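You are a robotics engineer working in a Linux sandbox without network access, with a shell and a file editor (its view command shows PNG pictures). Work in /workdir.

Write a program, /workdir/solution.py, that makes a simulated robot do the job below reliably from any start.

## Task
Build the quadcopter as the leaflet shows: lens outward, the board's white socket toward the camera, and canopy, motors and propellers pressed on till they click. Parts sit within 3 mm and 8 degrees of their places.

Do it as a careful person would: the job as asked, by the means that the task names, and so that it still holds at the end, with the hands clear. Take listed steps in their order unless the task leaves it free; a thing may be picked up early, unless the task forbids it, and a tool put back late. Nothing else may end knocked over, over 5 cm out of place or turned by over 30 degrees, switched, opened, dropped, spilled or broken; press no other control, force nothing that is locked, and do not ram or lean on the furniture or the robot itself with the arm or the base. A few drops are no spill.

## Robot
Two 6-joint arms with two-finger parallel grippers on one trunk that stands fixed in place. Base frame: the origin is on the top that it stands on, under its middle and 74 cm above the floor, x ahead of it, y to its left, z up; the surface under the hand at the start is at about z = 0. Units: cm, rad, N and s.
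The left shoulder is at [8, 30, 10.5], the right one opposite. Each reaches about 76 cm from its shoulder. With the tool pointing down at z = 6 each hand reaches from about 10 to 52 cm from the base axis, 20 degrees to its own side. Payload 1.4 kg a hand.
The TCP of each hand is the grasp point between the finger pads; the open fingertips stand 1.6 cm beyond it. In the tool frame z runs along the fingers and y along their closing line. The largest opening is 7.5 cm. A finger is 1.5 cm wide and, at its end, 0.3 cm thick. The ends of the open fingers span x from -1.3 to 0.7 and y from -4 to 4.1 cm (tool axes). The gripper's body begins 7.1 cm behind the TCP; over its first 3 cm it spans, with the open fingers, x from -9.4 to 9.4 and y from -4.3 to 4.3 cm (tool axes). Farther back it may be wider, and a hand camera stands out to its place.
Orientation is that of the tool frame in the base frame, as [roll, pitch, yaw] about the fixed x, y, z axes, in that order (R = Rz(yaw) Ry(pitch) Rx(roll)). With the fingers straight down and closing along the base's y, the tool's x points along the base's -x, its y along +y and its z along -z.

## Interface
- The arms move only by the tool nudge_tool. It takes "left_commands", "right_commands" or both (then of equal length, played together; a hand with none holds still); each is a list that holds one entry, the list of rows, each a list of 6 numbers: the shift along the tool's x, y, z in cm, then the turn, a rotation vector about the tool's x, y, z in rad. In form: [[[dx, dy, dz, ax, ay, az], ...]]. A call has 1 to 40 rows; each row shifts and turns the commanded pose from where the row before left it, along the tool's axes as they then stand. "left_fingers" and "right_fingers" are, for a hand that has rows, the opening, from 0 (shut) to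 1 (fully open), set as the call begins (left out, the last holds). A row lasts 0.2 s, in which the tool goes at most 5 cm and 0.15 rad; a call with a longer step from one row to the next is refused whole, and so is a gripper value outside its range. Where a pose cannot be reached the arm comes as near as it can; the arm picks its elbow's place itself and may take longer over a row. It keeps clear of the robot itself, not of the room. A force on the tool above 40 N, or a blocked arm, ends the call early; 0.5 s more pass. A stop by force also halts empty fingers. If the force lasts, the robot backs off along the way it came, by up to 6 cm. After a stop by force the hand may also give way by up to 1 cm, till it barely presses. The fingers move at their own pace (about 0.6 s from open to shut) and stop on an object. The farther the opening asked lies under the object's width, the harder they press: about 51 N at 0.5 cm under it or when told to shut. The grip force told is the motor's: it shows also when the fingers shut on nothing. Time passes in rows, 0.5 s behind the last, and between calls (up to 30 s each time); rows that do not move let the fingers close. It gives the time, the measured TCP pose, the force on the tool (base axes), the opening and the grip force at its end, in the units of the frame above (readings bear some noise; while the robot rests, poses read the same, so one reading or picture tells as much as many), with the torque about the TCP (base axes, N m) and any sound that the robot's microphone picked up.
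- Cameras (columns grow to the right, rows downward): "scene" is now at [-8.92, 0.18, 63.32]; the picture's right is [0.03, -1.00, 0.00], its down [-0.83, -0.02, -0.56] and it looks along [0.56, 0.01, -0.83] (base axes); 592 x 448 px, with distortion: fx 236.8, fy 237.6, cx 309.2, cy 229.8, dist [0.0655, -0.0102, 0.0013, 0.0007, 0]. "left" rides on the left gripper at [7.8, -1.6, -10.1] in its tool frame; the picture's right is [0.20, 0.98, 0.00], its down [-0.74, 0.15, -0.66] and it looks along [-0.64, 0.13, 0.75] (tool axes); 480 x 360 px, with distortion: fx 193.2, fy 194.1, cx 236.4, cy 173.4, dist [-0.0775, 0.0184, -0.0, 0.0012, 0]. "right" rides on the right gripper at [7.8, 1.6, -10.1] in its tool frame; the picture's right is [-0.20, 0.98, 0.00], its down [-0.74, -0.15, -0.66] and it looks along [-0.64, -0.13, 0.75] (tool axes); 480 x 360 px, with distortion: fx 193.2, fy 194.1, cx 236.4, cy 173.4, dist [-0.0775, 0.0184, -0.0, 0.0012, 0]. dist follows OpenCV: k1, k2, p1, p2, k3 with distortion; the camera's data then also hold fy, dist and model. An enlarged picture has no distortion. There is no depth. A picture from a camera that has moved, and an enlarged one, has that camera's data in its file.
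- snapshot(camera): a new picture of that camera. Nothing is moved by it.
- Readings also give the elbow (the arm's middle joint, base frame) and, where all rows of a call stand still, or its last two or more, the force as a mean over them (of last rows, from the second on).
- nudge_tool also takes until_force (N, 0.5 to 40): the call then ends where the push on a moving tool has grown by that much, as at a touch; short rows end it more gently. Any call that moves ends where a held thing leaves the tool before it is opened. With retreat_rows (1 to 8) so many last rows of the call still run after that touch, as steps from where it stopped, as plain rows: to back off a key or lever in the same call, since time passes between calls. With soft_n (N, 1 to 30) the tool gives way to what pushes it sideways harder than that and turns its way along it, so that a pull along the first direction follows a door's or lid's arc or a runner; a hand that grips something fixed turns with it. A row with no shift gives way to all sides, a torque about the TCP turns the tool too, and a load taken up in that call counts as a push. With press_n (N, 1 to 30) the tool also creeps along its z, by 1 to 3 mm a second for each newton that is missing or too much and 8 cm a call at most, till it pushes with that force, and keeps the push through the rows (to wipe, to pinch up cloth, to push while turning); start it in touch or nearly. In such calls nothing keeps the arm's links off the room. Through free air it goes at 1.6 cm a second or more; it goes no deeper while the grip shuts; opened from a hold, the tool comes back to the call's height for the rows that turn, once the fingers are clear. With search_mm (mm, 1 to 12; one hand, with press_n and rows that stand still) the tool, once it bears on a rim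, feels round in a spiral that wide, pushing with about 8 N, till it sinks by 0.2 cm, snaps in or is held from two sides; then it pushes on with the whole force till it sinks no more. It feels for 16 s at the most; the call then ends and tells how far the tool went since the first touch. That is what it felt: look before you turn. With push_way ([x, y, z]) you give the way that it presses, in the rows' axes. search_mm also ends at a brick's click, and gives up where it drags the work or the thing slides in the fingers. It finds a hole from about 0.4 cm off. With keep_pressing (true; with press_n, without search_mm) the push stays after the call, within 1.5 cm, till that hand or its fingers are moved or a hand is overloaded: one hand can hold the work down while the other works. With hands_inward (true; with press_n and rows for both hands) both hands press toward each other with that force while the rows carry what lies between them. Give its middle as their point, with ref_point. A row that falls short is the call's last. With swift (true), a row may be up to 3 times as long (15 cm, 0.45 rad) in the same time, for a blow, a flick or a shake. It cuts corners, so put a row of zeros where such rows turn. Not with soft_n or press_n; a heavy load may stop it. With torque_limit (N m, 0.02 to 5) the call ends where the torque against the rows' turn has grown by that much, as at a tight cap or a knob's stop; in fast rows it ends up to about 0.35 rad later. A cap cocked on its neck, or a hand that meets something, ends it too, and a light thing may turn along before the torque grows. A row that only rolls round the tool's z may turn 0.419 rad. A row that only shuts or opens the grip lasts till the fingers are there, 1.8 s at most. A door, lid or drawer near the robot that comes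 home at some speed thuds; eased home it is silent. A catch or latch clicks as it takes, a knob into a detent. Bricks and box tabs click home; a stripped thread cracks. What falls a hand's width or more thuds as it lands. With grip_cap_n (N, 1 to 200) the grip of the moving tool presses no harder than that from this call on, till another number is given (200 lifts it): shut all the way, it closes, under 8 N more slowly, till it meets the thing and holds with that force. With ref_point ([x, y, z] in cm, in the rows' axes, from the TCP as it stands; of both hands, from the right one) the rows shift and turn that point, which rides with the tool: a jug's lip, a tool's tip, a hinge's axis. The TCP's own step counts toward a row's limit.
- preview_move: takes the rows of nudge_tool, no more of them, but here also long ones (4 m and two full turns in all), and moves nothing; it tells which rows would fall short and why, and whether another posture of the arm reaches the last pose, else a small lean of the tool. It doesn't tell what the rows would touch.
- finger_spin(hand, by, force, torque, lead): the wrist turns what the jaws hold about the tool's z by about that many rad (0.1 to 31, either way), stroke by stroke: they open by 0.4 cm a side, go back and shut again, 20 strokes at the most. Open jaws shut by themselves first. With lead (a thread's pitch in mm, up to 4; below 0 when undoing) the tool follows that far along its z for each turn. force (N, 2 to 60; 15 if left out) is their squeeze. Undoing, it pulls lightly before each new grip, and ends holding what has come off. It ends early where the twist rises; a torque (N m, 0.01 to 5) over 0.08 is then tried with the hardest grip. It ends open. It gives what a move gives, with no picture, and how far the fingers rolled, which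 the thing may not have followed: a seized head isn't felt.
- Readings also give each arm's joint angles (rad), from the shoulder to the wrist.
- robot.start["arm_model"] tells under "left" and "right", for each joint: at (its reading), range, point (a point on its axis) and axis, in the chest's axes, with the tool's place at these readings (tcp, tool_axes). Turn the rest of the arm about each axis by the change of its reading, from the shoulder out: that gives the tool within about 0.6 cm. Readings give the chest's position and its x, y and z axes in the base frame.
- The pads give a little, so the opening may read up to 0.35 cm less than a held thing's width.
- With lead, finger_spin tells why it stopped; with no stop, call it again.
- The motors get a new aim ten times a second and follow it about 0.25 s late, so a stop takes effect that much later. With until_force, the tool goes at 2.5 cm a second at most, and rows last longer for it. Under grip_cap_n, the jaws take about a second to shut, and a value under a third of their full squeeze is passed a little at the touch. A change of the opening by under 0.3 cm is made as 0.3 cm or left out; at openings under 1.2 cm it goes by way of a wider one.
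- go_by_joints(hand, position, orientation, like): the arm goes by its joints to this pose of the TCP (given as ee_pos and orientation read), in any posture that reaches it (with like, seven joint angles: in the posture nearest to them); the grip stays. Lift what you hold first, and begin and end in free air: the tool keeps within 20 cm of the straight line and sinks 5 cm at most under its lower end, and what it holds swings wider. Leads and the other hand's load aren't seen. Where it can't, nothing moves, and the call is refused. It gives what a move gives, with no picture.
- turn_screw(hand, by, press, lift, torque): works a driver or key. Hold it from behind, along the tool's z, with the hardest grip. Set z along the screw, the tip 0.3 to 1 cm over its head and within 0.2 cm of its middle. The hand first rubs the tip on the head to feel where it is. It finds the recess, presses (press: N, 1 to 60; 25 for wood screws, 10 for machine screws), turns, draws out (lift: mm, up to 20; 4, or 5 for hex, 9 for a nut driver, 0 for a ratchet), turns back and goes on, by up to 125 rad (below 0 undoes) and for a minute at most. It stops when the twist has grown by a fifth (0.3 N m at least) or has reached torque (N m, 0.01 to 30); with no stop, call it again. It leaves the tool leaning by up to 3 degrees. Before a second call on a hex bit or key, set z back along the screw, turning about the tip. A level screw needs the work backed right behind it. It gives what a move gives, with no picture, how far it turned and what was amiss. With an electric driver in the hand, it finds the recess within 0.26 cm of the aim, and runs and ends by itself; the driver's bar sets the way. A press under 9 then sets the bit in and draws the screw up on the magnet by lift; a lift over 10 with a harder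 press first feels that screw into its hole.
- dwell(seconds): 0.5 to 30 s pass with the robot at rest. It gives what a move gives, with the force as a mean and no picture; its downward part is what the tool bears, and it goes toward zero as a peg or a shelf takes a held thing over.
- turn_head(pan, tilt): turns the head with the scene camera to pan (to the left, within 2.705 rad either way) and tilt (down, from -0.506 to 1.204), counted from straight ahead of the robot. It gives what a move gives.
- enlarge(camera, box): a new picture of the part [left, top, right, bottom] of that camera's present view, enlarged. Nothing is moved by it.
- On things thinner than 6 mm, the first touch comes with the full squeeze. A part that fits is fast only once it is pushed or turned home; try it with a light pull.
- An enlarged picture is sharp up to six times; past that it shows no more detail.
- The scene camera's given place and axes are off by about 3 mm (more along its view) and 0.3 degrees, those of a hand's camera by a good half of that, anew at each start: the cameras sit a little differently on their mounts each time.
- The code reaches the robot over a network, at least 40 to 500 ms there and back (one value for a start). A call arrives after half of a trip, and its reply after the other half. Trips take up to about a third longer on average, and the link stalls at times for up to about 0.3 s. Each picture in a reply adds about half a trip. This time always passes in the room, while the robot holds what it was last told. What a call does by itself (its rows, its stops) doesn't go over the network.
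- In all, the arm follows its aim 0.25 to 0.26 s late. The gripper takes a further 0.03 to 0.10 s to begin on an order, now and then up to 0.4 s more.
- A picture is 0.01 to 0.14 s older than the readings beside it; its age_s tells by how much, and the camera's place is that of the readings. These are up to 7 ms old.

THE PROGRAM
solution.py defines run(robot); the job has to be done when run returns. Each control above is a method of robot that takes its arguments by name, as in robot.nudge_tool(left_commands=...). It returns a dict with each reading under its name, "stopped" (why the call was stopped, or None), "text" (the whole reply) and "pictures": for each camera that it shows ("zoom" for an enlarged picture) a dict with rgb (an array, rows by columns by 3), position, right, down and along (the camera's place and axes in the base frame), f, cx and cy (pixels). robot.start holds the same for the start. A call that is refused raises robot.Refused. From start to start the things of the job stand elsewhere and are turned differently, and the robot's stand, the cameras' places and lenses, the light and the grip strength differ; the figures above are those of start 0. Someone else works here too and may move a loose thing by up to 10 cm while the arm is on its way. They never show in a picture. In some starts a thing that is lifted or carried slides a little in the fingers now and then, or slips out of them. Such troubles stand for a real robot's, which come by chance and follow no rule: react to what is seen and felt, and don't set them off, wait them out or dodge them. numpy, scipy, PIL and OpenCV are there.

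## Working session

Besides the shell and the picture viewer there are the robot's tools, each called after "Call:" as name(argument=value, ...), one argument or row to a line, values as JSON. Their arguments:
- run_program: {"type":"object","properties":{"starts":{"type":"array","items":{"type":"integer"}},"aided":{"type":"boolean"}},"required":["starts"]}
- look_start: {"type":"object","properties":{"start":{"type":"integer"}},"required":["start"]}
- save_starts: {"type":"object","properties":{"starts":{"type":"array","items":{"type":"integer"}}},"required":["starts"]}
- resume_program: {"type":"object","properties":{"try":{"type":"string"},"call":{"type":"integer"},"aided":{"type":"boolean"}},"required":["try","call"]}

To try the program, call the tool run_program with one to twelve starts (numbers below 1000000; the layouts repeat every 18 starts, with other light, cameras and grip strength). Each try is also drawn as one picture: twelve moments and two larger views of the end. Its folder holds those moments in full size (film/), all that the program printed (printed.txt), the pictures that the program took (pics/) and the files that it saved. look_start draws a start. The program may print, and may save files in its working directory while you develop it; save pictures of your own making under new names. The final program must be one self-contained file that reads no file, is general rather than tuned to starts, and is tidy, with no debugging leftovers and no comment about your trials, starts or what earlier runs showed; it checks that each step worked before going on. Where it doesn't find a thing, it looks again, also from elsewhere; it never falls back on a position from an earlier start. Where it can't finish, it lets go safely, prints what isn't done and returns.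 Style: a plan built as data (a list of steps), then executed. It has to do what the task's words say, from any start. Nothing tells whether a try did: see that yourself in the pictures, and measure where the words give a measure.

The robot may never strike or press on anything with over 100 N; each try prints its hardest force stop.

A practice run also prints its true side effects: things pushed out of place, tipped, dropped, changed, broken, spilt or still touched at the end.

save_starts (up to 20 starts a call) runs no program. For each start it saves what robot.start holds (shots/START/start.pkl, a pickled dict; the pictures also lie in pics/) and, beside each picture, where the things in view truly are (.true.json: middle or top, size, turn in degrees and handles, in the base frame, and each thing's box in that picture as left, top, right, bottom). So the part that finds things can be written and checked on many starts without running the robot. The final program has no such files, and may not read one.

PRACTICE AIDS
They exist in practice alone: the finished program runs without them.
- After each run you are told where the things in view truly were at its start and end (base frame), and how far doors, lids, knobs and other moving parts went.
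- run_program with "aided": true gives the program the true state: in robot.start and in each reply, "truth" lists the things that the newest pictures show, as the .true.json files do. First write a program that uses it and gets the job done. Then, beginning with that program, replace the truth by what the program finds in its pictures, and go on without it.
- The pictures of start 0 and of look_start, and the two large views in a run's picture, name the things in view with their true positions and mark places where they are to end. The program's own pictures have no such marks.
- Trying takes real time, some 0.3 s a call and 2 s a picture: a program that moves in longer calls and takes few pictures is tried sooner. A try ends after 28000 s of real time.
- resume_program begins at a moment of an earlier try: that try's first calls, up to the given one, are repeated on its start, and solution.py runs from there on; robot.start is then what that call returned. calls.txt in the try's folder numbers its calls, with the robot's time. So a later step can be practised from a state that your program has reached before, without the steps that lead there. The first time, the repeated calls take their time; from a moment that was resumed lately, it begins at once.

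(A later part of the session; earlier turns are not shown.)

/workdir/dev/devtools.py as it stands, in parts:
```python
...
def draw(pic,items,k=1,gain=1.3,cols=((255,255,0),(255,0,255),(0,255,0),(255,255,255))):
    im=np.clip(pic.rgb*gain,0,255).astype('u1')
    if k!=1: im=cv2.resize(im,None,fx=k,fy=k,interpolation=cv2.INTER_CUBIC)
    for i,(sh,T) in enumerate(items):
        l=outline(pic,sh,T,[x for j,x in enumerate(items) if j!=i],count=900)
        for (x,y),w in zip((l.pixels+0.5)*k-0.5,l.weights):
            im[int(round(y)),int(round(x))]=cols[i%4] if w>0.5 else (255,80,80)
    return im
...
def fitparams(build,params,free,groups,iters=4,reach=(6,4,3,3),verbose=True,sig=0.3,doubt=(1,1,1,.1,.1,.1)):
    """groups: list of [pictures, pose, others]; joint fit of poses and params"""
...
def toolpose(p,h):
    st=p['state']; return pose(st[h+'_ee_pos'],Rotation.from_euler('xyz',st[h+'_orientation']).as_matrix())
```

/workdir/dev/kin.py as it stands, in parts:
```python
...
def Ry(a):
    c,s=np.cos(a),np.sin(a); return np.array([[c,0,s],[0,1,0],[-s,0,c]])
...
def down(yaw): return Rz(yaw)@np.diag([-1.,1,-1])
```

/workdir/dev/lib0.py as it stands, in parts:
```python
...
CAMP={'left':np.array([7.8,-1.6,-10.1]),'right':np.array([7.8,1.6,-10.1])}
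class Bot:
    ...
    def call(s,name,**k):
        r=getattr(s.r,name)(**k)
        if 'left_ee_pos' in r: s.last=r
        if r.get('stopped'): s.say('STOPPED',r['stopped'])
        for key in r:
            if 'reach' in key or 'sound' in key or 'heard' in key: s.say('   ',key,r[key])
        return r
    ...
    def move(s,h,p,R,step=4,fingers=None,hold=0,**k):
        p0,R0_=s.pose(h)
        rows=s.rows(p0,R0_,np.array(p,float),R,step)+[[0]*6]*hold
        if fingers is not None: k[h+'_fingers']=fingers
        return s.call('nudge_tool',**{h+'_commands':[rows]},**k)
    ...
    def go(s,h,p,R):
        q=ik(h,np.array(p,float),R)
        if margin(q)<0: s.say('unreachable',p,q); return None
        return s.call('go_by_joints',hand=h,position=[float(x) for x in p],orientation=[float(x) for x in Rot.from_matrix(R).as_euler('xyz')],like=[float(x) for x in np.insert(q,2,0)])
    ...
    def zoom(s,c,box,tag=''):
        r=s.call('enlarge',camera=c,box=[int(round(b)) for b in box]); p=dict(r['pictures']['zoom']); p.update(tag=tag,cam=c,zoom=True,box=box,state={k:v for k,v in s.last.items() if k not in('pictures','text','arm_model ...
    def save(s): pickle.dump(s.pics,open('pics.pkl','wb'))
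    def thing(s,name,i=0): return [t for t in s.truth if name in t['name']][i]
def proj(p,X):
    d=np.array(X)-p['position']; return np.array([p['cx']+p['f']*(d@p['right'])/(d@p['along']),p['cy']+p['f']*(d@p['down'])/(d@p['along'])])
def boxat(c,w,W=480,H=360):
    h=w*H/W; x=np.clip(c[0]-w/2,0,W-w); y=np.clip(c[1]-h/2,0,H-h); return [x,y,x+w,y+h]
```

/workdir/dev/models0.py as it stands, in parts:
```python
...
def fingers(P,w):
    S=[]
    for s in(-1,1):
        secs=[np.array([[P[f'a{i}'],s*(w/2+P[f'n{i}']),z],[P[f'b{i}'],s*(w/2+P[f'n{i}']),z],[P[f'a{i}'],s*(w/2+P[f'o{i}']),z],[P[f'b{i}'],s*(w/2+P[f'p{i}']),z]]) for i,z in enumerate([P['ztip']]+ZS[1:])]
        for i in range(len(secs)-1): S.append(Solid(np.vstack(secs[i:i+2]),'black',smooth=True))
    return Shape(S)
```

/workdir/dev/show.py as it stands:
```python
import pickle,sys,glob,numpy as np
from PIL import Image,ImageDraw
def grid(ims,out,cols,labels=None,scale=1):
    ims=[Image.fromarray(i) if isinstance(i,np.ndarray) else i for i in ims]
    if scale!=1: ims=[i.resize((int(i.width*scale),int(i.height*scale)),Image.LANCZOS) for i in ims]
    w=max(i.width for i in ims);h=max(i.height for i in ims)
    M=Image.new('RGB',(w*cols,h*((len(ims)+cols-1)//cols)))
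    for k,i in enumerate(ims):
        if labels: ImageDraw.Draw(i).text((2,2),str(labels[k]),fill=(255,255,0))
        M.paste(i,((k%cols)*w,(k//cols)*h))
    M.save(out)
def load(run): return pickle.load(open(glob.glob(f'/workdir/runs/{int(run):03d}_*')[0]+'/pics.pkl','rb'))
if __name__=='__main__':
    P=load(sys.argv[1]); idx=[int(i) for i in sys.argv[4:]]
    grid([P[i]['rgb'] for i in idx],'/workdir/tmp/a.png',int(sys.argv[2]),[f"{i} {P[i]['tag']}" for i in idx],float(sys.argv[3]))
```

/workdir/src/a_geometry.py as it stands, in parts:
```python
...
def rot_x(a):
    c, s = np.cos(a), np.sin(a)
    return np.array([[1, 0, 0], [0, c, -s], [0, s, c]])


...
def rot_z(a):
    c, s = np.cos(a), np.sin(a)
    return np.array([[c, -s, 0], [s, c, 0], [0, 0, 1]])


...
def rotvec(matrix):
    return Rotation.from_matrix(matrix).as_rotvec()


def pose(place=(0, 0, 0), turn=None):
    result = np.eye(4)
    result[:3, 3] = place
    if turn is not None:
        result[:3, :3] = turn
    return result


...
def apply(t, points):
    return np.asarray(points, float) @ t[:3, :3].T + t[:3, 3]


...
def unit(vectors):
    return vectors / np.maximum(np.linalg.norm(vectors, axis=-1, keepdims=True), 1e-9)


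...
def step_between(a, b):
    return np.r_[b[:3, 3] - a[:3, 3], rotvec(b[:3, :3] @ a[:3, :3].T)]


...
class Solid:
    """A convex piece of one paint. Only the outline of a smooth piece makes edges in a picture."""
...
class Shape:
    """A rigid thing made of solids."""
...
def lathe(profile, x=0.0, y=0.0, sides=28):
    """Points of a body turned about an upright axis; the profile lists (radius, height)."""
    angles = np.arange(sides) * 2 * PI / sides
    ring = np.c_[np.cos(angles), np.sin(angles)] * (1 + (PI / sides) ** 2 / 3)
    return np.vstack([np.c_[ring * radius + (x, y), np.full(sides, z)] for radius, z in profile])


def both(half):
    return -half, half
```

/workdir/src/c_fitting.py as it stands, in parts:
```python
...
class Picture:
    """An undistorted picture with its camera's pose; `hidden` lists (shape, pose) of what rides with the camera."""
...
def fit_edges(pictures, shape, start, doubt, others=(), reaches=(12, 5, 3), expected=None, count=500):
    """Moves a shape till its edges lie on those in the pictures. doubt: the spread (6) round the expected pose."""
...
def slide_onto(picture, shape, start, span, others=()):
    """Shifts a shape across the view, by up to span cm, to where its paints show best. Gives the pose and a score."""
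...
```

View /workdir/tmp/a.png

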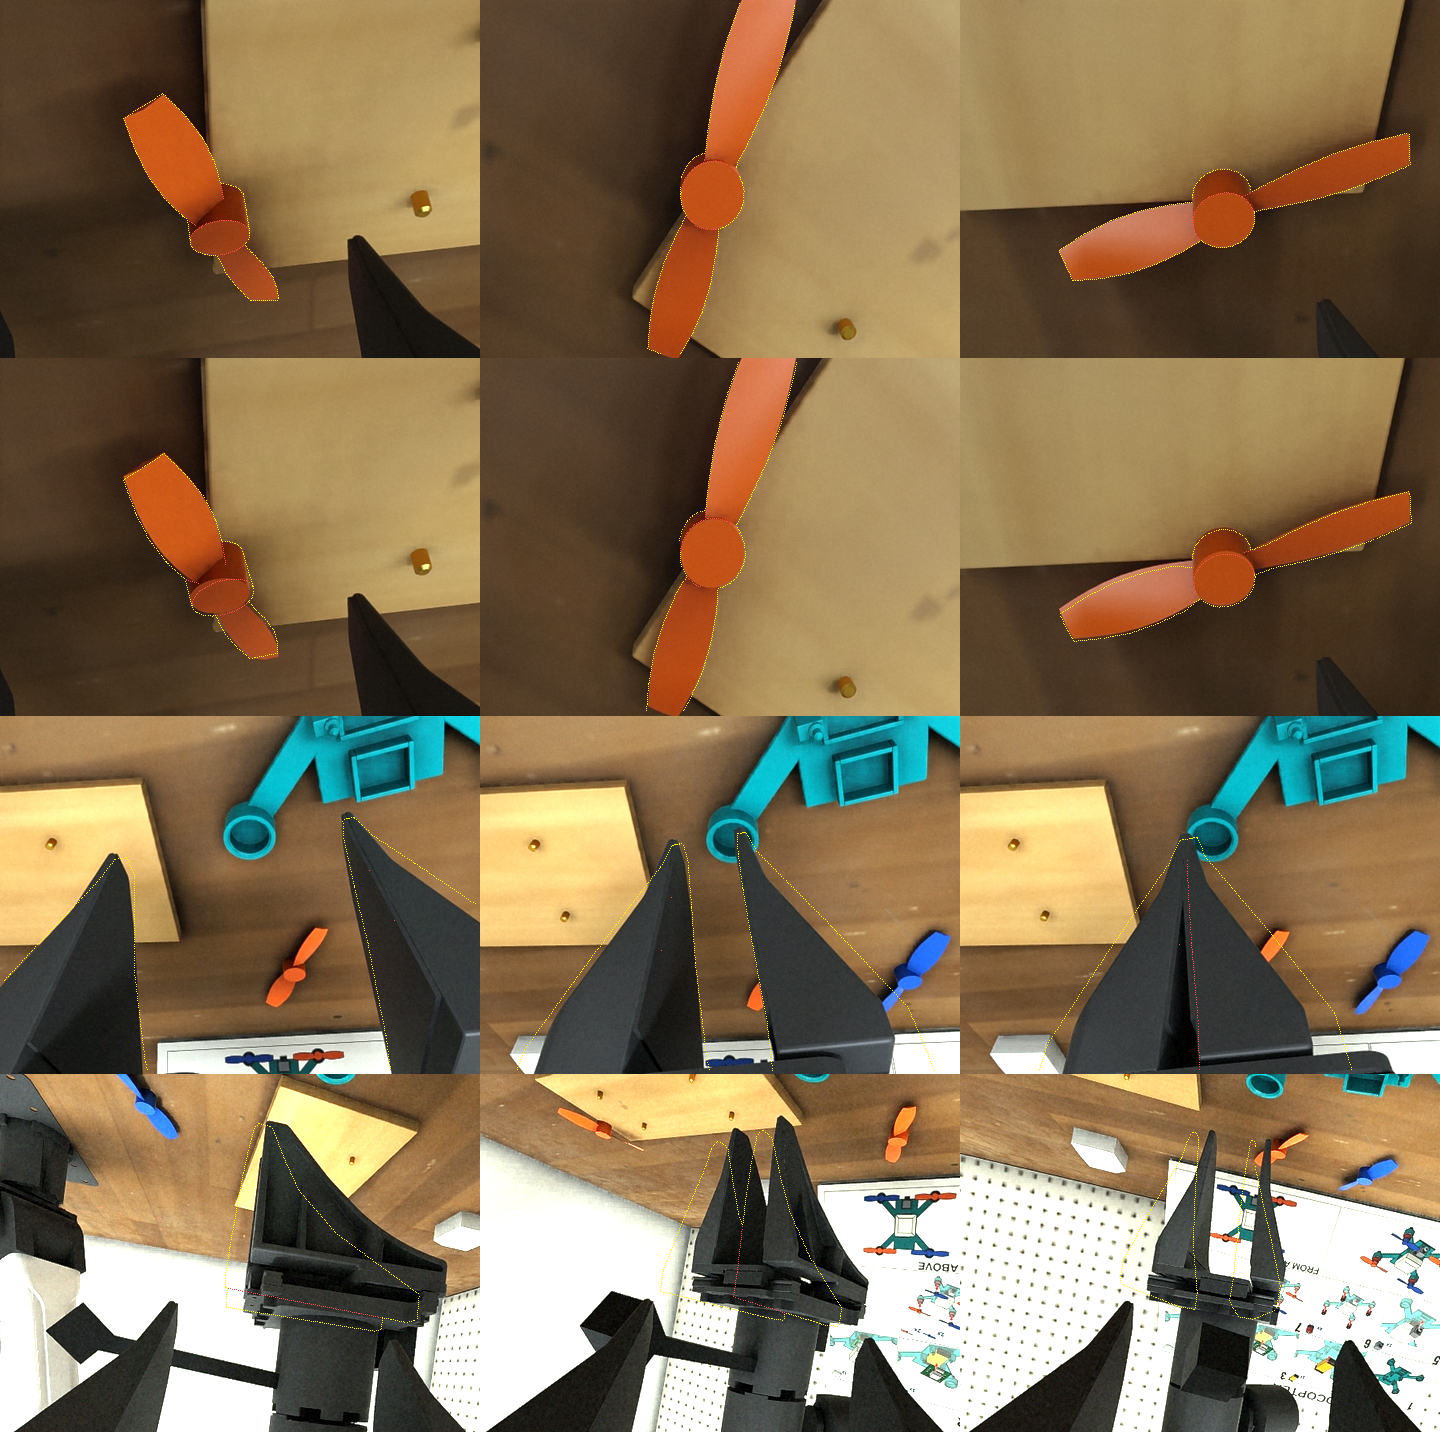

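```bash
cd /workdir/dev; cat >> models0.py <<'EOF'
ZS=[1.6,1.45,0.7,-0.3,-1.6,-3.2,-4.6]
GP=dict(ztip=1.6,**{f'a{i}':v for i,v in enumerate([.35,.5,.6,.65,.7,.7,.7])},**{f'b{i}':v for i,v in enumerate([-.35,-.5,-0.9,-1.5,-2.4,-4.2,-6.4])},
   **{f'o{i}':v for i,v in enumerate([.15,.22,.35,.5,1.1,1.7,2.2])},**{f'p{i}':v for i,v in enumerate([.15,.22,.35,.5,.8,1.0,1.2])},**{f'n{i}':v for i,v in enumerate([0.03,0,0,0.02,.1,.2,.3])})
EOF
time python3 - <<'EOF'
from models0 import *
P4=load(4);P5=load(5); ims=[]
G=[]
for i in (50,52,54,56,59,61,63):
    p=P5[i]; w=p['state']['right_width']; T=toolpose(p,'right'); pic=Picture(p); sh=fingers(GP,w)
    if i>57:
        T,sc=slide_onto(pic,sh,T,2.5); d=(1,1,1,.03,.03,.03)
        T=fit_edges([pic],sh,T,np.array([1,1,1,.06,.06,.06]),reaches=(20,10,6)).pose
    else:
        d=(.05,.05,.05,.001,.001,.001)
    G.append([[pic],T,(),d,w])
Q=fitparams(fingers,GP,[k for k in GP if k not in('ztip','n1','n2')],G,iters=7,reach=(14,12,10,8,6,4,4),sig=0.08)
for g,i in zip(G,(50,52,54,56)): print(inv(toolpose(P5[i],'right'))[:3,:3]@(g[1][:3,3]-toolpose(P5[i],'right')[:3,3]))
ims=[draw(x[0][0],[(fingers(Q,x[4]),x[1])],1,2) for x in G]
grid(ims[:1]+ims[2:],'../tmp/a.png',3)
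pickle.dump(Q,open('../tmp/GQ.pkl','wb'))
EOF
```

```text
match 0.86 rms 0.54; match 0.76 rms 0.41; match 0.81 rms 0.45; match 0.53 rms 0.96; match 0.45 rms 0.59; match 0.61 rms 0.83; match 0.67 rms 0.99; 
a0=0.490(0.049), a1=0.695(0.019), a2=0.794(0.021), a3=0.762(0.021), a4=0.776(0.020), a5=0.800(0.020), a6=0.760(0.021), b0=-0.269(0.068), b1=-0.369(0.036), b2=-1.019(0.029), b3=-1.726(0.029), b4=-2.888(0.031), b5=-4.322(0.032), b6=-6.375(0.044), o0=-0.011(0.058), o1=0.253(0.010), o2=0.341(0.008), o3=0.513(0.008), o4=0.810(0.009), o5=1.480(0.010), o6=2.088(0.010), p0=0.054(0.012), p1=-0.014(0.030), p2=0.100(0.027), p3=0.343(0.026), p4=0.663(0.027), p5=1.343(0.031), p6=1.452(0.018), n0=0.038(0.018), n3=-0.033(0.004), n4=0.053(0.005), n5=0.158(0.005), n6=0.236(0.005)
[ 0.112 -0.097 -0.163]
[ 0.14  -0.105 -0.26 ]
[ 0.208 -0.025 -0.348]
[-0.148 -0.103 -0.034]
real	0m7.378s
user	0m7.291s
sys	0m0.180s
```

View /workdir/tmp/a.png

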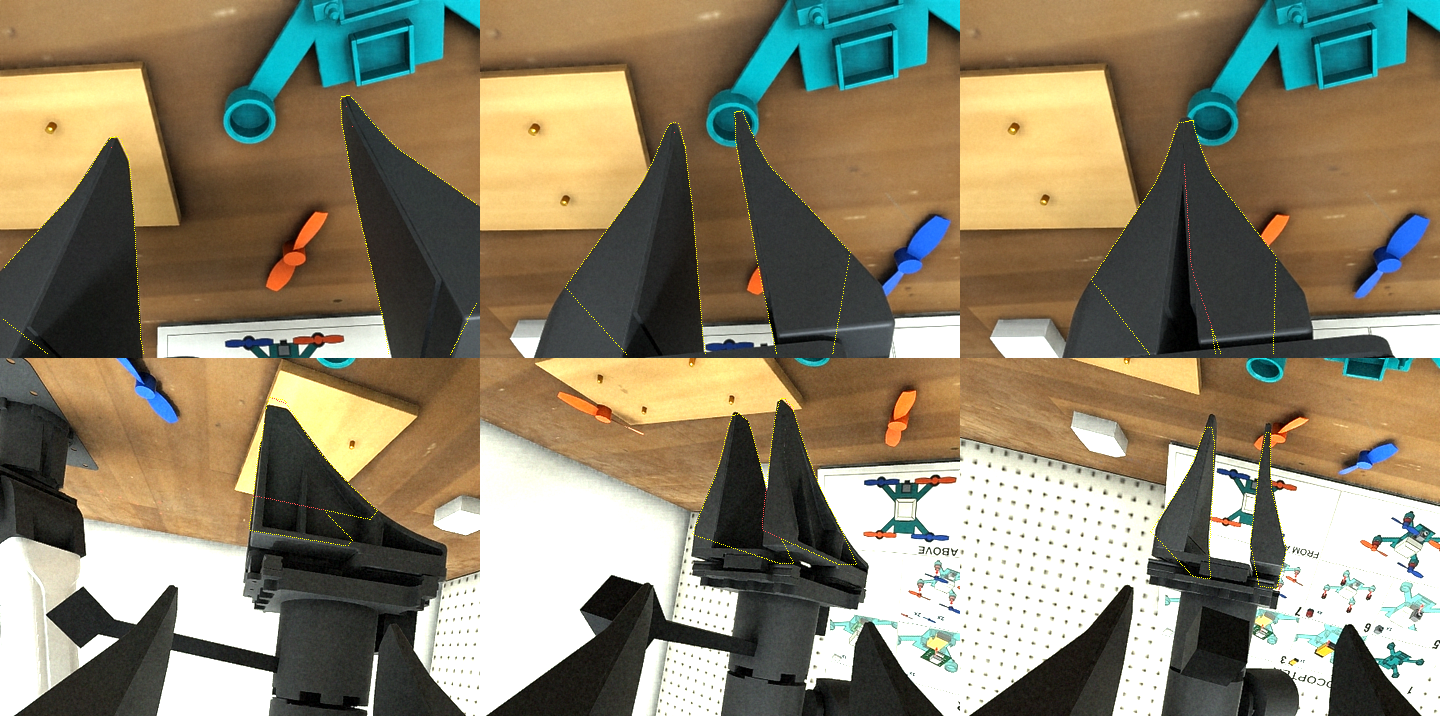

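```bash
cd /workdir/dev; cat >> models0.py <<'EOF'
def undist(p,k=2):
    K=np.array([[p['f'],0,p['cx']-.5],[0,p['fy'],p['cy']-.5],[0,0,1]]); h,w=p['rgb'].shape[:2]
    K2=np.array([[p['f']*k,0,p['cx']*k-.5],[0,p['f']*k,p['cy']*k-.5],[0,0,1]])
    m1,m2=cv2.initUndistortRectifyMap(K,np.array(p['dist'],float),None,K2,(w*k,h*k),cv2.CV_32FC1)
    q=dict(p);q.update(rgb=cv2.remap(p['rgb'],m1,m2,cv2.INTER_CUBIC),f=p['f']*k,cx=p['cx']*k,cy=p['cy']*k);return q
EOF
time python3 - <<'EOF'
from models0 import *
P5=load(5); Q=pickle.load(open('../tmp/GQ.pkl','rb'))
Q.update(p0=.12,p1=.2,p2=.3,p3=.45,o0=.12,a0=.5,n0=0.02,n3=0)
# depth from the fingers' travel: fit each finger alone at each opening
def one(P,w,s):
    sh=fingers(P,w); n=len(sh.solids)//2; return Shape(sh.solids[:4] if s<0 else sh.solids[n:n+4])
T0=toolpose(P5[50],'right')
for dz in (-.4,-.2,0,.2):
    out=[]
    for s in(-1,1):
        row=[]
        for i in (50,52,54):
            p=P5[i];pic=Picture(p);T=toolpose(p,'right'); v=unit(apply(T,[0.3,0,1])-pic.pose[:3,3])
            T1=pose(v*dz)@T; C=np.zeros((6,6)); C[:3,:3]=np.eye(3)*.09-np.outer(v,v)*(.09-1e-6); C[3:,3:]=np.eye(3)*1e-8
            f=fit_edges([pic],one(Q,p['state']['right_width'],s),T1,C,reaches=(10,5,3))
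            row.append(apply(inv(T),f.pose[:3,3]))
        print(dz,s,np.array(row).ravel())
acc={}
for h in('left','right'):
  for s in range(18):
    st=pickle.load(open(f'../shots/{s}/start.pkl','rb')); p=undist(st['pictures'][h]); p['state']=st
    T=toolpose(p,h); f=fit_edges([Picture(p)],Shape(one(Q,7.5,-1).solids+one(Q,7.5,1).solids),T,np.array([.3,.3,.3,1e-4,1e-4,1e-4]),reaches=(14,6,3))
    acc.setdefault(h,[]).append(np.r_[apply(inv(T),f.pose[:3,3]),f.match])
  a=np.array(acc[h]);print(h,a.mean(0),a.std(0),a[12])
EOF
```

```text
-0.4 -1 [ 0.215 -0.012 -0.343  0.193 -0.073 -0.366  0.196 -0.033 -0.358]
-0.4 1 [ 0.217 -0.133 -0.359  0.199 -0.109 -0.367  0.211 -0.03  -0.348]
-0.2 -1 [ 0.119 -0.086 -0.175  0.092 -0.124 -0.198  0.096 -0.071 -0.189]
-0.2 1 [ 0.114 -0.103 -0.181  0.094 -0.105 -0.194  0.113 -0.042 -0.173]
0 -1 [ 0.029 -0.155 -0.003 -0.005 -0.173 -0.028 -0.001 -0.107 -0.017]
0 1 [ 0.01  -0.073 -0.004 -0.007 -0.101 -0.019  0.004 -0.053 -0.005]
0.2 -1 [-0.062 -0.226  0.168 -0.104 -0.224  0.141 -0.103 -0.146  0.152]
0.2 1 [-0.094 -0.043  0.173 -0.113 -0.094  0.153 -0.099 -0.066  0.166]
left [-0.072 -0.024 -0.018  0.384] [0.177 0.104 0.136 0.178] [-0.265  0.043  0.227  0.376]
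right [-0.101 -0.005  0.081  0.45 ] [0.136 0.081 0.206 0.126] [ 0.059 -0.113 -0.148  0.519]
real	0m3.480s
user	0m3.625s
sys	0m0.271s
```

```bash
cd /workdir/dev; time python3 - <<'EOF'
from models0 import *
np.set_printoptions(precision=4)
for h in('left','right'):
  acc=[]
  for s in range(18):
    st=pickle.load(open(f'../shots/{s}/start.pkl','rb')); p=dict(st['pictures'][h]); p['state']=st
    M=inv(toolpose(p,h))@Picture(p).pose; acc.append(np.r_[M[:3,3],rotvec(M[:3,:3])])
  a=np.array(acc);print(h,a.mean(0),a.std(0))
P5=load(5)
for i in (50,52,54,56,41,43,45):
    p=P5[i];M=inv(toolpose(p,'right'))@Picture(p).pose;print(np.r_[M[:3,3],rotvec(M[:3,:3])])
EOF
```

```text
left [  7.7794  -1.5943 -10.1282  -0.5992  -0.4879   1.3039] [0.0817 0.0657 0.0119 0.001  0.0014 0.0009]
right [  7.7725   1.6132 -10.0907  -0.5145  -0.6325   1.6897] [0.0309 0.0216 0.0127 0.0012 0.001  0.0009]
[  7.753    1.6192 -10.1113  -0.5121  -0.6339   1.6904]
[  7.7385   1.5824 -10.1317  -0.5133  -0.6334   1.6908]
[  7.7256   1.638  -10.1117  -0.5122  -0.6332   1.69  ]
[  7.7356   1.648  -10.1217  -0.5124  -0.6335   1.6908]
[  7.7079   1.5993 -10.0969  -0.5119  -0.6345   1.6905]
[  7.6525   1.7263 -10.0734  -0.5111  -0.6376   1.6891]
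[  7.7708   1.5685 -10.0651  -0.5131  -0.6328   1.6889]
real	0m0.844s
user	0m0.892s
sys	0m0.148s
```

```bash
cd /workdir; cat > src/b_shapes.py <<'EOF'
# The frame's nose, with the pocket for the camera, points along its -y. Every part has z = 0 at its underside.
CORNERS = [(-1, -1), (1, -1), (1, 1), (-1, 1)]
CUP, DECK, POCKET = 6.2, 1.5, -4.6


def frame_shape():
    deck, pocket = (1.2, DECK), (DECK, 2.34)
    solids = [Solid(box(both(2.59), (-5.9, 5.59), deck), "teal")]
    for sx, sy in CORNERS:
        x, y, px, py = sx * CUP, sy * CUP, sx * 1.85, sy * 1.85
        solids += [
            Solid(lathe([(1.217, 1.15), (1.217, 2.46)], x, y), "teal"),
            Solid(lathe([(1.02, 2.45), (1.02, 2.462)], x, y), "hollow", faint=True),
            Solid(lathe([(0.4, 0), (0.55, 1.15)], x, y, 12), "foot", smooth=True, faint=True),
            Solid(box((1.5, 7.8), both(0.692), deck) @ rot_z(np.arctan2(sy, sx)).T, "teal"),
            Solid(box((sx * 1.32, sx * 1.5), (sy * 1.11, sy * 2.99), (DECK, 2.02)), "teal"),
            Solid(box((sx * 1.56, sx * 2.49), (sy * 1.56, sy * 2.14), (DECK, 3.19)), "teal"),
            Solid(lathe([(0.26, 3.19), (0.26, 3.46)], px, py, 12), "teal"),
            Solid(lathe([(0.15, 3.46), (0.15, 3.9), (0.03, 4.04)], px, py, 12), "teal", smooth=True)]
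    for s in (-1, 1):
        solids += [
            Solid(box(both(1.5), (s * 2.82, s * 2.99), (DECK, 2.02)), "teal"),
            Solid(box((s * 1.02, s * 1.2), (POCKET - 1.15, POCKET + 1.15), pocket), "teal"),
            Solid(box(both(1.2), (POCKET + s * 0.96, POCKET + s * 1.15), pocket), "teal")]
    return Shape(solids)


def battery_shape():
    shell = box(both(1.235), both(2.75), (0.02, 1.54), 0.19)
    solids = [Solid(box(both(1.215), both(2.25), (0.04, 1.52), 0.06), "yellow", smooth=True)]
    for s in (-1, 1):
        solids.append(Solid(np.c_[shell[:, 0], s * np.maximum(shell[:, 1], 2.25), shell[:, 2]], "black", smooth=True))
    return Shape(solids)


def board_shape():
    solids = [Solid(box(both(2.2), both(2.2), (0, 0.155)), "green"),
              Solid(box(both(0.89), both(0.79), (0.1, 1.145)), "grey"),
              Solid(box(both(0.8), (-2.05, -1.46), (0.155, 0.54)), "white")]
    solids += [Solid(lathe([(0.205, 0.15), (0.205, 0.157)], sx * 1.85, sy * 1.85, 16), "hollow", faint=True)
               for sx, sy in CORNERS]
    solids += [Solid(box(both(0.2), both(0.2), (0.155, 0.23)) + (x, y, 0), "black")
               for x in (-1.5, 1.5) for y in (-0.7, 0, 0.7)]
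    return Shape(solids)


def canopy_shape():
    return Shape([Solid(np.vstack([box(both(2.5), both(2.5), (0, 1.75)), box(both(1.7), both(1.7), (1.75, 2.46))]),
                        "white")])


def camera_shape():
    lens = lathe([(0.61, 0.8), (0.61, 1.81)]) @ rot_x(PI / 2).T + (0, 0, 1.54)
    return Shape([Solid(box(both(0.95), both(0.8), (0, 2.29)), "grey"), Solid(lens, "black")])


def motor_shape():
    return Shape([Solid(lathe([(0.79, 0), (0.9, 0.11), (0.9, 1.11)]), "black", smooth=True),
                  Solid(lathe([(0.9, 1.11), (0.9, 2.14), (0.84, 2.2)]), "red", smooth=True),
                  Solid(lathe([(0.23, 2.2), (0.23, 2.95), (0.18, 3.01)], sides=16), "grey", smooth=True)])


def propeller_shape(paint, handed):
    stations = [(0.55, 0.45, 0.65), (1.2, 0.59, 0.58), (2.0, 0.69, 0.5), (2.8, 0.705, 0.42), (3.6, 0.615, 0.34),
                (4.4, 0.445, 0.26)]
    cuts = [box((x, x), both(chord), both(0.04))[:4] @ rot_x(handed * twist).T + (0, 0, 0.7)
            for x, chord, twist in stations]
    blades = [Solid(np.vstack(pair) @ rot_z(side).T, paint, smooth=True)
              for side in (0, PI) for pair in zip(cuts, cuts[1:])]
    return Shape([Solid(lathe([(0.75, 0), (0.75, 1.1)]), paint)] + blades)


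# Cuts through a finger in the tool's axes: z, the x of its two edges, its pad's and its back's distance from the jaw.
FINGER_CUTS = [(1.6, 0.45, -0.35, 0.02, 0.12), (1.45, 0.62, -0.45, 0, 0.24), (0.7, 0.7, -1.1, 0, 0.34),
               (-0.3, 0.7, -1.8, 0, 0.51), (-1.6, 0.7, -2.9, 0.06, 0.81), (-3.2, 0.7, -4.4, 0.16, 1.48),
               (-4.6, 0.7, -6.4, 0.24, 2.09), (-6.0, 0.7, -9.4, 0.3, 2.3)]


@lru_cache(maxsize=64)
def finger_shape(width, paint="finger", swell=0.0, cuts=len(FINGER_CUTS)):
    solids = []
    for s in (-1, 1):
        rings = [[(x, s * (width / 2 + y), z + swell) for x, y in (
            (front + swell, pad - swell), (front + swell, back + swell),
            (rear - swell, pad - swell), (rear - swell, 0.7 * back + swell))]
            for z, front, rear, pad, back in FINGER_CUTS[:cuts]]
        solids += [Solid(a + b, paint, smooth=True) for a, b in zip(rings, rings[1:])]
    return Shape(solids)


SHAPES = {"frame": frame_shape(), "battery": battery_shape(), "board": board_shape(), "canopy": canopy_shape(),
          "camera": camera_shape(), "motor": motor_shape(),
          "orange": propeller_shape("orange", 1), "blue": propeller_shape("blue", -1)}
EOF
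cat > solution.py <<'EOF'
import sys; sys.path.insert(0,'/workdir/dev')
from lib0 import *
def run(robot):
    b=Bot(robot)
    f=b.thing('frame'); c=np.array(f['centre']); fy=np.radians(f['yaw'])
    def shot(h,tag,w=230):
        s=b.pics[-1] if 0 else None
        p,R=b.pose(h); cam=dict(position=p+R@CAMP[h],right=R@[0.2*(1 if h=='left' else -1),.98,0],down=R@[-.74,.15*(1 if h=='left' else -1),-.66],along=R@[-.64,.13*(1 if h=='left' else -1),.75],f=193,cx=236,cy=173)
        b.zoom(h,boxat(proj(cam,c),w),tag)
    for h,home,y0 in (('left',[25,30,12],-0.9),('right',[25,-30,12],0.9)):
        for yaw,t,z in ((0,0,8),(1.6,0,8),(-1.6,0,8),(0,.4,8),(0,-.5,9),(1.5,.4,8),(-1.5,-.4,9),(0,0,12)):
            R=down(y0+yaw)@Ry(t); p=c+[0,0,z-2]+R[:,0]*2
            if b.go(h,p,R) is None: continue
            shot(h,'pose',280)
        R=down(y0); p=c+[0,0,3.5]+R[:,0]*1; b.go(h,p+[0,0,2],R); b.move(h,p,R)
        shot(h,'step 0 0')
        if h=='left':
          for ax in range(3):
            for d in [0.04]*4+[-0.04]*5+[0.1,0.1,-0.1,-0.1]:
                row=[0]*6; row[ax]=d
                b.call('nudge_tool',**{h+'_commands':[[row]]}); shot(h,'step %d %g'%(ax,d))
        for d in (-1,1,-.3,.3,.3,.3,-.6):
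            b.call('nudge_tool',**{h+'_commands':[[[0,0,d,0,0,0]]]}); shot(h,'step %d %g'%(2,d))
        for d in (.01,.01,-.01,-.01,-.01):
            b.call('nudge_tool',**{h+'_commands':[[[0,0,0,0,0,d]]]}); shot(h,'step %d %g'%(5,d))
        b.move(h,p+[0,0,5],R)
        b.go(h,home,down(0))
    b.save()
EOF
```

```text
(no output)
```

Call:
run_program(
  starts=[5],
  aided=true,
)

```text
start 5: the program ran to its end; ended at 89 s after 164 calls; force stops 0; side effects: none; picture: runs/006_start5/film.png
truly, at the start (base frame, cm): quadcopter frame middle [27.8, 1.4, 2.0], turned 99.0 degrees; flight battery middle [43.3, 25.0, 0.8], turned -83.0 degrees; flight board middle [44.4, 16.3, 1.9], turned -97.0 degrees; flight camera middle [44.9, 7.9, 1.2], turned 23.0 degrees; quadcopter motor middle [41.7, -7.0, 0.9], turned 3.0 degrees; quadcopter motor middle [51.4, 34.0, 0.9], turned 148.0 degrees; quadcopter motor middle [23.0, 14.4, 0.9], turned -145.0 degrees; quadcopter motor middle [31.7, 20.4, 0.9], turned 2.0 degrees; orange propeller middle [39.1, 1.3, 0.6], turned 89.0 degrees; blue propeller middle [20.2, -13.7, 0.6], turned -178.0 degrees; orange propeller middle [41.3, -18.1, 1.5], turned 105.0 degrees; blue propeller middle [16.2, -21.3, 0.6], turned -41.0 degrees; white canopy middle [45.7, 0.4, 1.3], turned 71.0 degrees; propeller board middle [40.7, -26.5, 0.8], turned -75.0 degrees; board rest middle [44.4, 16.3, 0.7], turned -97.0 degrees; quadcopter leaflet middle [60.9, 0.0, 13.3], turned -90.0 degrees
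truly, at the end (base frame, cm): quadcopter frame middle [27.8, 1.4, 2.0], turned 99.0 degrees; flight battery middle [43.3, 25.0, 0.8], turned -83.0 degrees; flight board middle [44.4, 16.3, 1.9], turned -97.0 degrees; flight camera middle [44.9, 7.9, 1.2], turned 23.0 degrees; quadcopter motor middle [41.7, -7.0, 0.9], turned 3.0 degrees; quadcopter motor middle [51.4, 34.0, 0.9], turned 148.0 degrees; quadcopter motor middle [23.0, 14.4, 0.9], turned -145.0 degrees; quadcopter motor middle [31.7, 20.4, 0.9], turned 2.0 degrees; orange propeller middle [39.1, 1.3, 0.6], turned 89.0 degrees; blue propeller middle [20.2, -13.7, 0.6], turned -178.0 degrees; orange propeller middle [41.3, -18.1, 1.5], turned 105.0 degrees; blue propeller middle [16.2, -21.3, 0.6], turned -41.0 degrees; white canopy middle [45.7, 0.4, 1.3], turned 71.0 degrees; propeller board middle [40.7, -26.5, 0.8], turned -75.0 degrees; board rest middle [44.4, 16.3, 0.7], turned -97.0 degrees
```

```bash
cd /workdir/dev; cat ../runs/006*/log.txt; cat > an1.py <<'EOF'
from devtools import *
import sys
P=load(sys.argv[1]); sh=SHAPES['frame']; t=[x for x in P[0]['truth'] if 'frame' in x['name']][0]
T0=pose([*t['centre'][:2],0],rot_z(np.radians(t['yaw'])))
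MOUNT={'left':pose([7.78,-1.6,-10.11],rot([-0.5992,-0.4879,1.3039])),'right':pose([7.78,1.6,-10.11],rot([-0.5135,-0.633,1.69]))}
ref=None; out=[]
for p in P:
    h=p['cam']; pic=Picture(p); Tt=pic.pose@inv(MOUNT[h]); pic.hidden=[(finger_shape(7.5,swell=.25),Tt)]
    T,s=slide_onto(pic,sh,T0,2.5); f=fit_edges([pic],sh,T,np.array([2,2,2,.1,.1,.1]),reaches=(14,8,4,3))
    true=T0@inv(f.pose)@Tt; rd=toolpose(p,h)
    if p['tag']=='pose':
        e=step_between(Tt,true); print(h[0],'%.2f'%f.match,np.round(e[:3],2),np.round(np.degrees(e[3:]),1),np.delete(p['state'][h+'_joint angles'],2)); out.append((h,p['state'][h+'_joint angles'],Tt,true)); continue
    if p['tag']=='step 0 0': ref=(rd,Tt,true); cmd=np.zeros(6)
    _,ax,d=p['tag'].split(); cmd[int(ax)]+=float(d)
    r=[inv(a)@b for a,b in zip(ref,(rd,Tt,true))]
    fm=lambda v:' '.join('%5.2f'%(x*10) for x in v)
    print(h[0],fm(cmd[:3]),'| ee',fm(r[0][:3,3]),'| cam',fm(r[1][:3,3]),'| true',fm(r[2][:3,3]),'| yaw %.2f %.2f %.2f'%(np.degrees(cmd[5]),np.degrees(rotvec(r[1][:3,:3])[2]),np.degrees(rotvec(r[2][:3,:3])[2])))
pickle.dump(out,open('../tmp/poses.pkl','wb'))
EOF
python3 an1.py 6
```

```text
unreachable [26.655  2.843  8.779] [0.916 0.882 0.853 1.806 1.565 0.014]
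unreachable [26.655 -0.043  8.779] [0.952 1.089 0.463 1.989 1.551 0.048]
l 0.82 [ 0.21  0.89 -0.51] [ 0.7  2.8 -0.3] [0.918 0.442 1.461 1.241 1.567 0.021]
l 0.86 [-0.09  0.87 -0.5 ] [ 0.7  2.8 -0.4] [0.855 0.344 1.602 1.196 1.571 1.548]
l 0.81 [ 0.18  0.83 -0.83] [ 1.   2.9 -0. ] [ 0.986  0.347  1.595  1.199  1.573 -1.508]
l 0.83 [ 0.13  0.89 -0.88] [ 1.3  2.5 -1.5] [0.925 0.003 2.032 0.614 1.583 0.016]
l 0.87 [ 0.28  0.71 -0.14] [-0.2  2.4  0.1] [0.686 0.445 1.546 1.264 1.192 1.255]
l 0.79 [ 0.14  0.59 -0.48] [0.3 2.5 0. ] [ 0.798  0.344  1.576  1.237  1.175 -1.6  ]
l 0.87 [ 0.29  0.86 -0.47] [ 0.6  2.8 -0.1] [0.918 0.436 1.307 1.395 1.567 0.012]
l  0.00  0.00  0.00 | ee  0.00  0.00  0.00 | cam  0.00  0.00  0.00 | true  0.00  0.00  0.00 | yaw 0.00 0.00 0.00
l  0.40  0.00  0.00 | ee  1.12  1.01  1.40 | cam  0.92  0.63  1.25 | true  0.75  0.02  1.29 | yaw 0.00 -0.06 0.01
l  0.80  0.00  0.00 | ee  1.12  1.01  1.40 | cam  1.04  0.11  1.18 | true  0.79  0.04  1.32 | yaw 0.00 -0.00 0.00
l  1.20  0.00  0.00 | ee  2.03  0.84  2.49 | cam  1.89  0.68  2.28 | true  1.81  0.06  2.65 | yaw 0.00 -0.07 -0.01
l  1.60  0.00  0.00 | ee  2.09  0.76  2.49 | cam  1.95  0.60  2.29 | true  1.85  0.11  2.62 | yaw 0.00 -0.07 0.01
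l  1.20  0.00  0.00 | ee  2.17  0.82  2.49 | cam  1.96  0.61  2.30 | true  1.87  0.12  2.62 | yaw 0.00 -0.07 0.00
l  0.80  0.00  0.00 | ee  2.17  0.82  2.49 | cam  1.97  0.61  2.30 | true  1.91  0.13  2.63 | yaw 0.00 -0.07 -0.00
l  0.40  0.00  0.00 | ee  1.66  0.17  1.89 | cam  1.30  0.31  1.75 | true  1.11  0.10  2.05 | yaw 0.00 -0.02 -0.02
l -0.00  0.00  0.00 | ee  1.60  0.25  1.79 | cam  1.28  0.31  1.73 | true  1.09  0.13  2.00 | yaw 0.00 -0.02 0.00
l -0.40  0.00  0.00 | ee  1.14  1.15  1.89 | cam  0.82  0.93  1.35 | true  0.66  0.11  1.75 | yaw 0.00 -0.13 -0.00
l  0.60  0.00  0.00 | ee  1.07  1.23  1.89 | cam  0.81  0.93  1.34 | true  0.61  0.13  1.70 | yaw 0.00 -0.13 -0.01
l  1.60  0.00  0.00 | ee  2.29  0.66  2.19 | cam  1.87  0.88  2.15 | true  1.81  0.16  2.65 | yaw 0.00 -0.10 -0.02
l  0.60  0.00  0.00 | ee  1.24  0.86  1.99 | cam  0.80  1.19  1.46 | true  0.83  0.22  1.91 | yaw 0.00 -0.14 -0.00
l -0.40  0.00  0.00 | ee -0.05  0.72  1.60 | cam -0.11  0.54  1.27 | true -0.34  0.18  1.50 | yaw 0.00 -0.06 -0.03
l -0.40  0.40  0.00 | ee -0.05  0.72  1.50 | cam -0.13  0.54  1.25 | true -0.38  0.19  1.51 | yaw 0.00 -0.06 -0.03
l -0.40  0.80  0.00 | ee  0.11  1.49  1.80 | cam -0.18  1.44  1.48 | true -0.38  0.46  1.47 | yaw 0.00 -0.21 -0.07
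l -0.40  1.20  0.00 | ee  0.04  1.56  1.80 | cam -0.17  1.45  1.48 | true -0.37  0.50  1.51 | yaw 0.00 -0.22 -0.07
l -0.40  1.60  0.00 | ee  0.04  1.56  1.80 | cam -0.09  1.52  1.49 | true -0.36  0.53  1.54 | yaw 0.00 -0.22 -0.07
l -0.40  1.20  0.00 | ee  0.20  1.69  1.60 | cam  0.00  1.60  1.29 | true -0.36  0.62  1.56 | yaw 0.00 -0.24 -0.09
l -0.40  0.80  0.00 | ee -0.32  1.53  1.40 | cam -0.57  1.48  0.99 | true -0.96  0.65  1.19 | yaw 0.00 -0.22 -0.09
l -0.40  0.40  0.00 | ee -0.62  0.79  1.40 | cam -0.65  0.93  1.29 | true -0.95  0.65  1.33 | yaw 0.00 -0.11 -0.11
l -0.40 -0.00  0.00 | ee -0.62  0.79  1.40 | cam -0.65  0.92  1.29 | true -0.97  0.71  1.35 | yaw 0.00 -0.11 -0.08
l -0.40 -0.40  0.00 | ee -0.60  0.29  1.50 | cam -0.66  0.32  1.29 | true -0.97  0.70  1.37 | yaw 0.00 -0.03 -0.10
l -0.40  0.60  0.00 | ee -0.54  0.85  1.30 | cam -0.63  0.94  1.11 | true -0.96  0.71  1.39 | yaw 0.00 -0.11 -0.09
l -0.40  1.60  0.00 | ee -0.08  1.72  1.50 | cam -0.38  1.71  1.26 | true -0.81  0.68  1.53 | yaw 0.00 -0.22 -0.10
l -0.40  0.60  0.00 | ee -0.16  1.66  1.50 | cam -0.40  1.72  1.35 | true -0.83  0.71  1.53 | yaw 0.00 -0.23 -0.10
l -0.40 -0.40  0.00 | ee  0.21  1.19  1.70 | cam -0.03  1.06  1.42 | true -0.40  0.73  1.84 | yaw 0.00 -0.14 -0.11
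l -0.40 -0.40  0.40 | ee  0.15  0.63  1.70 | cam -0.03  0.41  1.44 | true -0.39  0.77  1.85 | yaw 0.00 -0.05 -0.09
l -0.40 -0.40  0.80 | ee  0.03  0.78  2.00 | cam -0.15  0.61  1.74 | true -0.39  0.78  1.89 | yaw 0.00 -0.07 -0.09
l -0.40 -0.40  1.20 | ee  0.03  0.78  2.00 | cam -0.22  0.55  1.74 | true -0.41  0.77  1.92 | yaw 0.00 -0.08 -0.10
l -0.40 -0.40  1.60 | ee  0.03  0.78  2.00 | cam -0.22  0.55  1.74 | true -0.42  0.78  1.93 | yaw 0.00 -0.08 -0.10
l -0.40 -0.40  1.20 | ee  0.03  0.78  2.10 | cam -0.28  0.63  1.74 | true -0.42  0.78  1.95 | yaw 0.00 -0.08 -0.10
l -0.40 -0.40  0.80 | ee -0.04  0.86  2.10 | cam -0.27  0.64  1.75 | true -0.43  0.74  1.94 | yaw 0.00 -0.08 -0.10
l -0.40 -0.40  0.40 | ee -0.24  0.96  1.80 | cam -0.47  0.82  1.49 | true -0.83  0.72  1.71 | yaw 0.00 -0.10 -0.11
l -0.40 -0.40 -0.00 | ee -0.34  0.75  1.70 | cam -0.56  0.76  1.48 | true -0.85  0.76  1.70 | yaw 0.00 -0.10 -0.11
l -0.40 -0.40 -0.40 | ee -0.32  0.25  1.60 | cam -0.50  0.22  1.37 | true -0.87  0.74  1.69 | yaw 0.00 -0.03 -0.11
l -0.40 -0.40  0.60 | ee -0.37  0.47  2.00 | cam -0.60  0.51  1.82 | true -0.88  0.76  2.01 | yaw 0.00 -0.06 -0.11
l -0.40 -0.40  1.60 | ee  0.78  0.49  3.10 | cam  0.55  0.41  2.96 | true  0.33  0.80  3.22 | yaw 0.00 -0.05 -0.11
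l -0.40 -0.40  0.60 | ee  0.87  0.69  2.80 | cam  0.53  0.66  2.67 | true  0.26  0.77  3.09 | yaw 0.00 -0.08 -0.11
l -0.40 -0.40 -0.40 | ee  0.75  0.84  2.70 | cam  0.42  0.77  2.53 | true  0.12  0.77  2.95 | yaw 0.00 -0.10 -0.10
l -0.40 -0.40 -10.40 | ee -0.65  1.27 -6.10 | cam -0.76  1.00 -6.36 | true -1.19  0.47 -5.77 | yaw 0.00 -0.13 -0.10
l -0.40 -0.40 -0.40 | ee  0.30  0.75  1.30 | cam  0.19  0.81  0.86 | true  0.14  0.75  1.32 | yaw 0.00 -0.09 -0.10
l -0.40 -0.40 -3.40 | ee  0.02  1.42 -0.00 | cam -0.53  1.34 -0.40 | true -1.18  0.67 -0.04 | yaw 0.00 -0.14 -0.11
l -0.40 -0.40 -0.40 | ee  0.20  1.05  1.50 | cam  0.25  1.05  1.23 | true -0.01  0.71  1.53 | yaw 0.00 -0.13 -0.11
l -0.40 -0.40  2.60 | ee  0.09  1.35  3.20 | cam -0.20  1.20  2.94 | true -0.25  0.76  3.03 | yaw 0.00 -0.17 -0.12
l -0.40 -0.40  5.60 | ee  0.88  0.69  6.10 | cam  0.40  0.55  5.57 | true  0.21  0.91  5.81 | yaw 0.00 -0.09 -0.10
l -0.40 -0.40 -0.40 | ee -0.77  0.66  1.90 | cam -0.98  0.79  1.77 | true -1.49  0.79  2.03 | yaw 0.00 -0.08 -0.11
l -0.40 -0.40 -0.40 | ee -1.24  1.57  2.10 | cam -1.07  1.39  1.48 | true -1.46  1.07  2.08 | yaw 0.57 0.24 0.30
l -0.40 -0.40 -0.40 | ee -1.05  0.69  1.60 | cam -1.47  1.21  1.40 | true -1.96  1.19  1.56 | yaw 1.15 0.41 0.32
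l -0.40 -0.40 -0.40 | ee -0.32  1.54  1.90 | cam -0.61  1.39  1.60 | true -1.08  1.19  2.28 | yaw 0.57 0.36 0.34
l -0.40 -0.40 -0.40 | ee -0.00  1.14  2.60 | cam -0.15  0.94  2.45 | true -0.32  1.52  2.97 | yaw 0.00 0.09 0.01
l -0.40 -0.40 -0.40 | ee -0.96  1.54  1.70 | cam -1.49  1.47  1.34 | true -1.72  1.00  1.59 | yaw -0.57 -0.69 -0.61
r 0.83 [ 0.05 -0.02 -0.06] [0.2 0.6 4. ] [0.958 0.534 1.323 1.281 1.564 0.058]
r 0.78 [ 0.04  0.28 -0.28] [-0.   1.2  3.7] [ 1.028  0.443  1.463  1.239  1.573 -1.468]
r 0.81 [-0.44 -0.05 -0.04] [-0.2  0.6  4.1] [0.904 0.433 1.477 1.237 1.573 1.595]
r 0.83 [-0.07 -0.36 -0.15] [-1.7 -1.2  4. ] [0.976 0.087 1.948 0.614 1.604 0.073]
r 0.82 [-0.05  0.41 -0.45] [-1.4  2.3  3.3] [ 1.18   0.572  1.356  1.354  1.941 -1.185]
r 0.84 [-0.57 -0.03 -0.25] [-1.8  1.8  3.5] [1.077 0.457 1.419 1.314 1.965 1.681]
r 0.87 [ 0.03  0.02 -0.1 ] [-0.1  0.5  3.9] [0.962 0.539 1.157 1.443 1.578 0.063]
r  0.00  0.00  0.00 | ee  0.00  0.00  0.00 | cam  0.00  0.00  0.00 | true  0.00  0.00  0.00 | yaw 0.00 0.00 0.00
r  0.00  0.00 -10.00 | ee -1.46 -0.73 -8.00 | cam -1.42 -0.73 -8.19 | true -2.11 -0.26 -7.81 | yaw 0.00 -0.03 -0.04
r  0.00  0.00  0.00 | ee -0.78 -0.66  0.10 | cam -0.50 -0.85 -0.33 | true -0.85 -0.36 -0.49 | yaw 0.00 -0.03 -0.05
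r  0.00  0.00 -3.00 | ee -1.49 -0.60 -1.70 | cam -1.27 -0.56 -2.16 | true -1.72 -0.37 -1.60 | yaw 0.00 -0.06 -0.04
r  0.00  0.00  0.00 | ee -0.65 -0.50  0.10 | cam -0.24 -0.66 -0.32 | true -0.60 -0.38 -0.05 | yaw 0.00 -0.04 -0.04
r  0.00  0.00  3.00 | ee -0.77 -0.16  2.50 | cam -0.64 -0.17  2.34 | true -0.88 -0.45  2.15 | yaw 0.00 -0.08 -0.03
r  0.00  0.00  6.00 | ee -0.35 -0.76  5.10 | cam  0.03 -0.73  4.96 | true -0.48 -0.50  4.93 | yaw 0.00 -0.04 -0.04
r  0.00  0.00  0.00 | ee -0.69 -0.86  1.20 | cam -0.73 -0.82  1.01 | true -1.16 -0.53  1.61 | yaw 0.00 -0.04 -0.04
r  0.00  0.00  0.00 | ee -1.11 -0.91  1.10 | cam -0.82 -0.90  0.89 | true -1.54 -0.44  1.43 | yaw 0.57 0.27 0.20
r  0.00  0.00  0.00 | ee -0.81 -0.38  1.00 | cam -0.42 -0.58  0.80 | true -0.81 -0.24  1.48 | yaw 1.15 0.72 0.69
r  0.00  0.00  0.00 | ee -0.59 -0.43  0.90 | cam -0.33 -0.50  0.58 | true -0.89 -0.27  1.19 | yaw 0.57 0.67 0.66
r  0.00  0.00  0.00 | ee -0.66  0.14  1.10 | cam -0.46 -0.31  0.90 | true -0.89 -0.67  1.19 | yaw 0.00 0.07 0.24
r  0.00  0.00  0.00 | ee  0.39 -0.95  2.10 | cam  0.78 -1.10  2.07 | true  0.62 -0.76  2.77 | yaw -0.57 -0.37 -0.34
```

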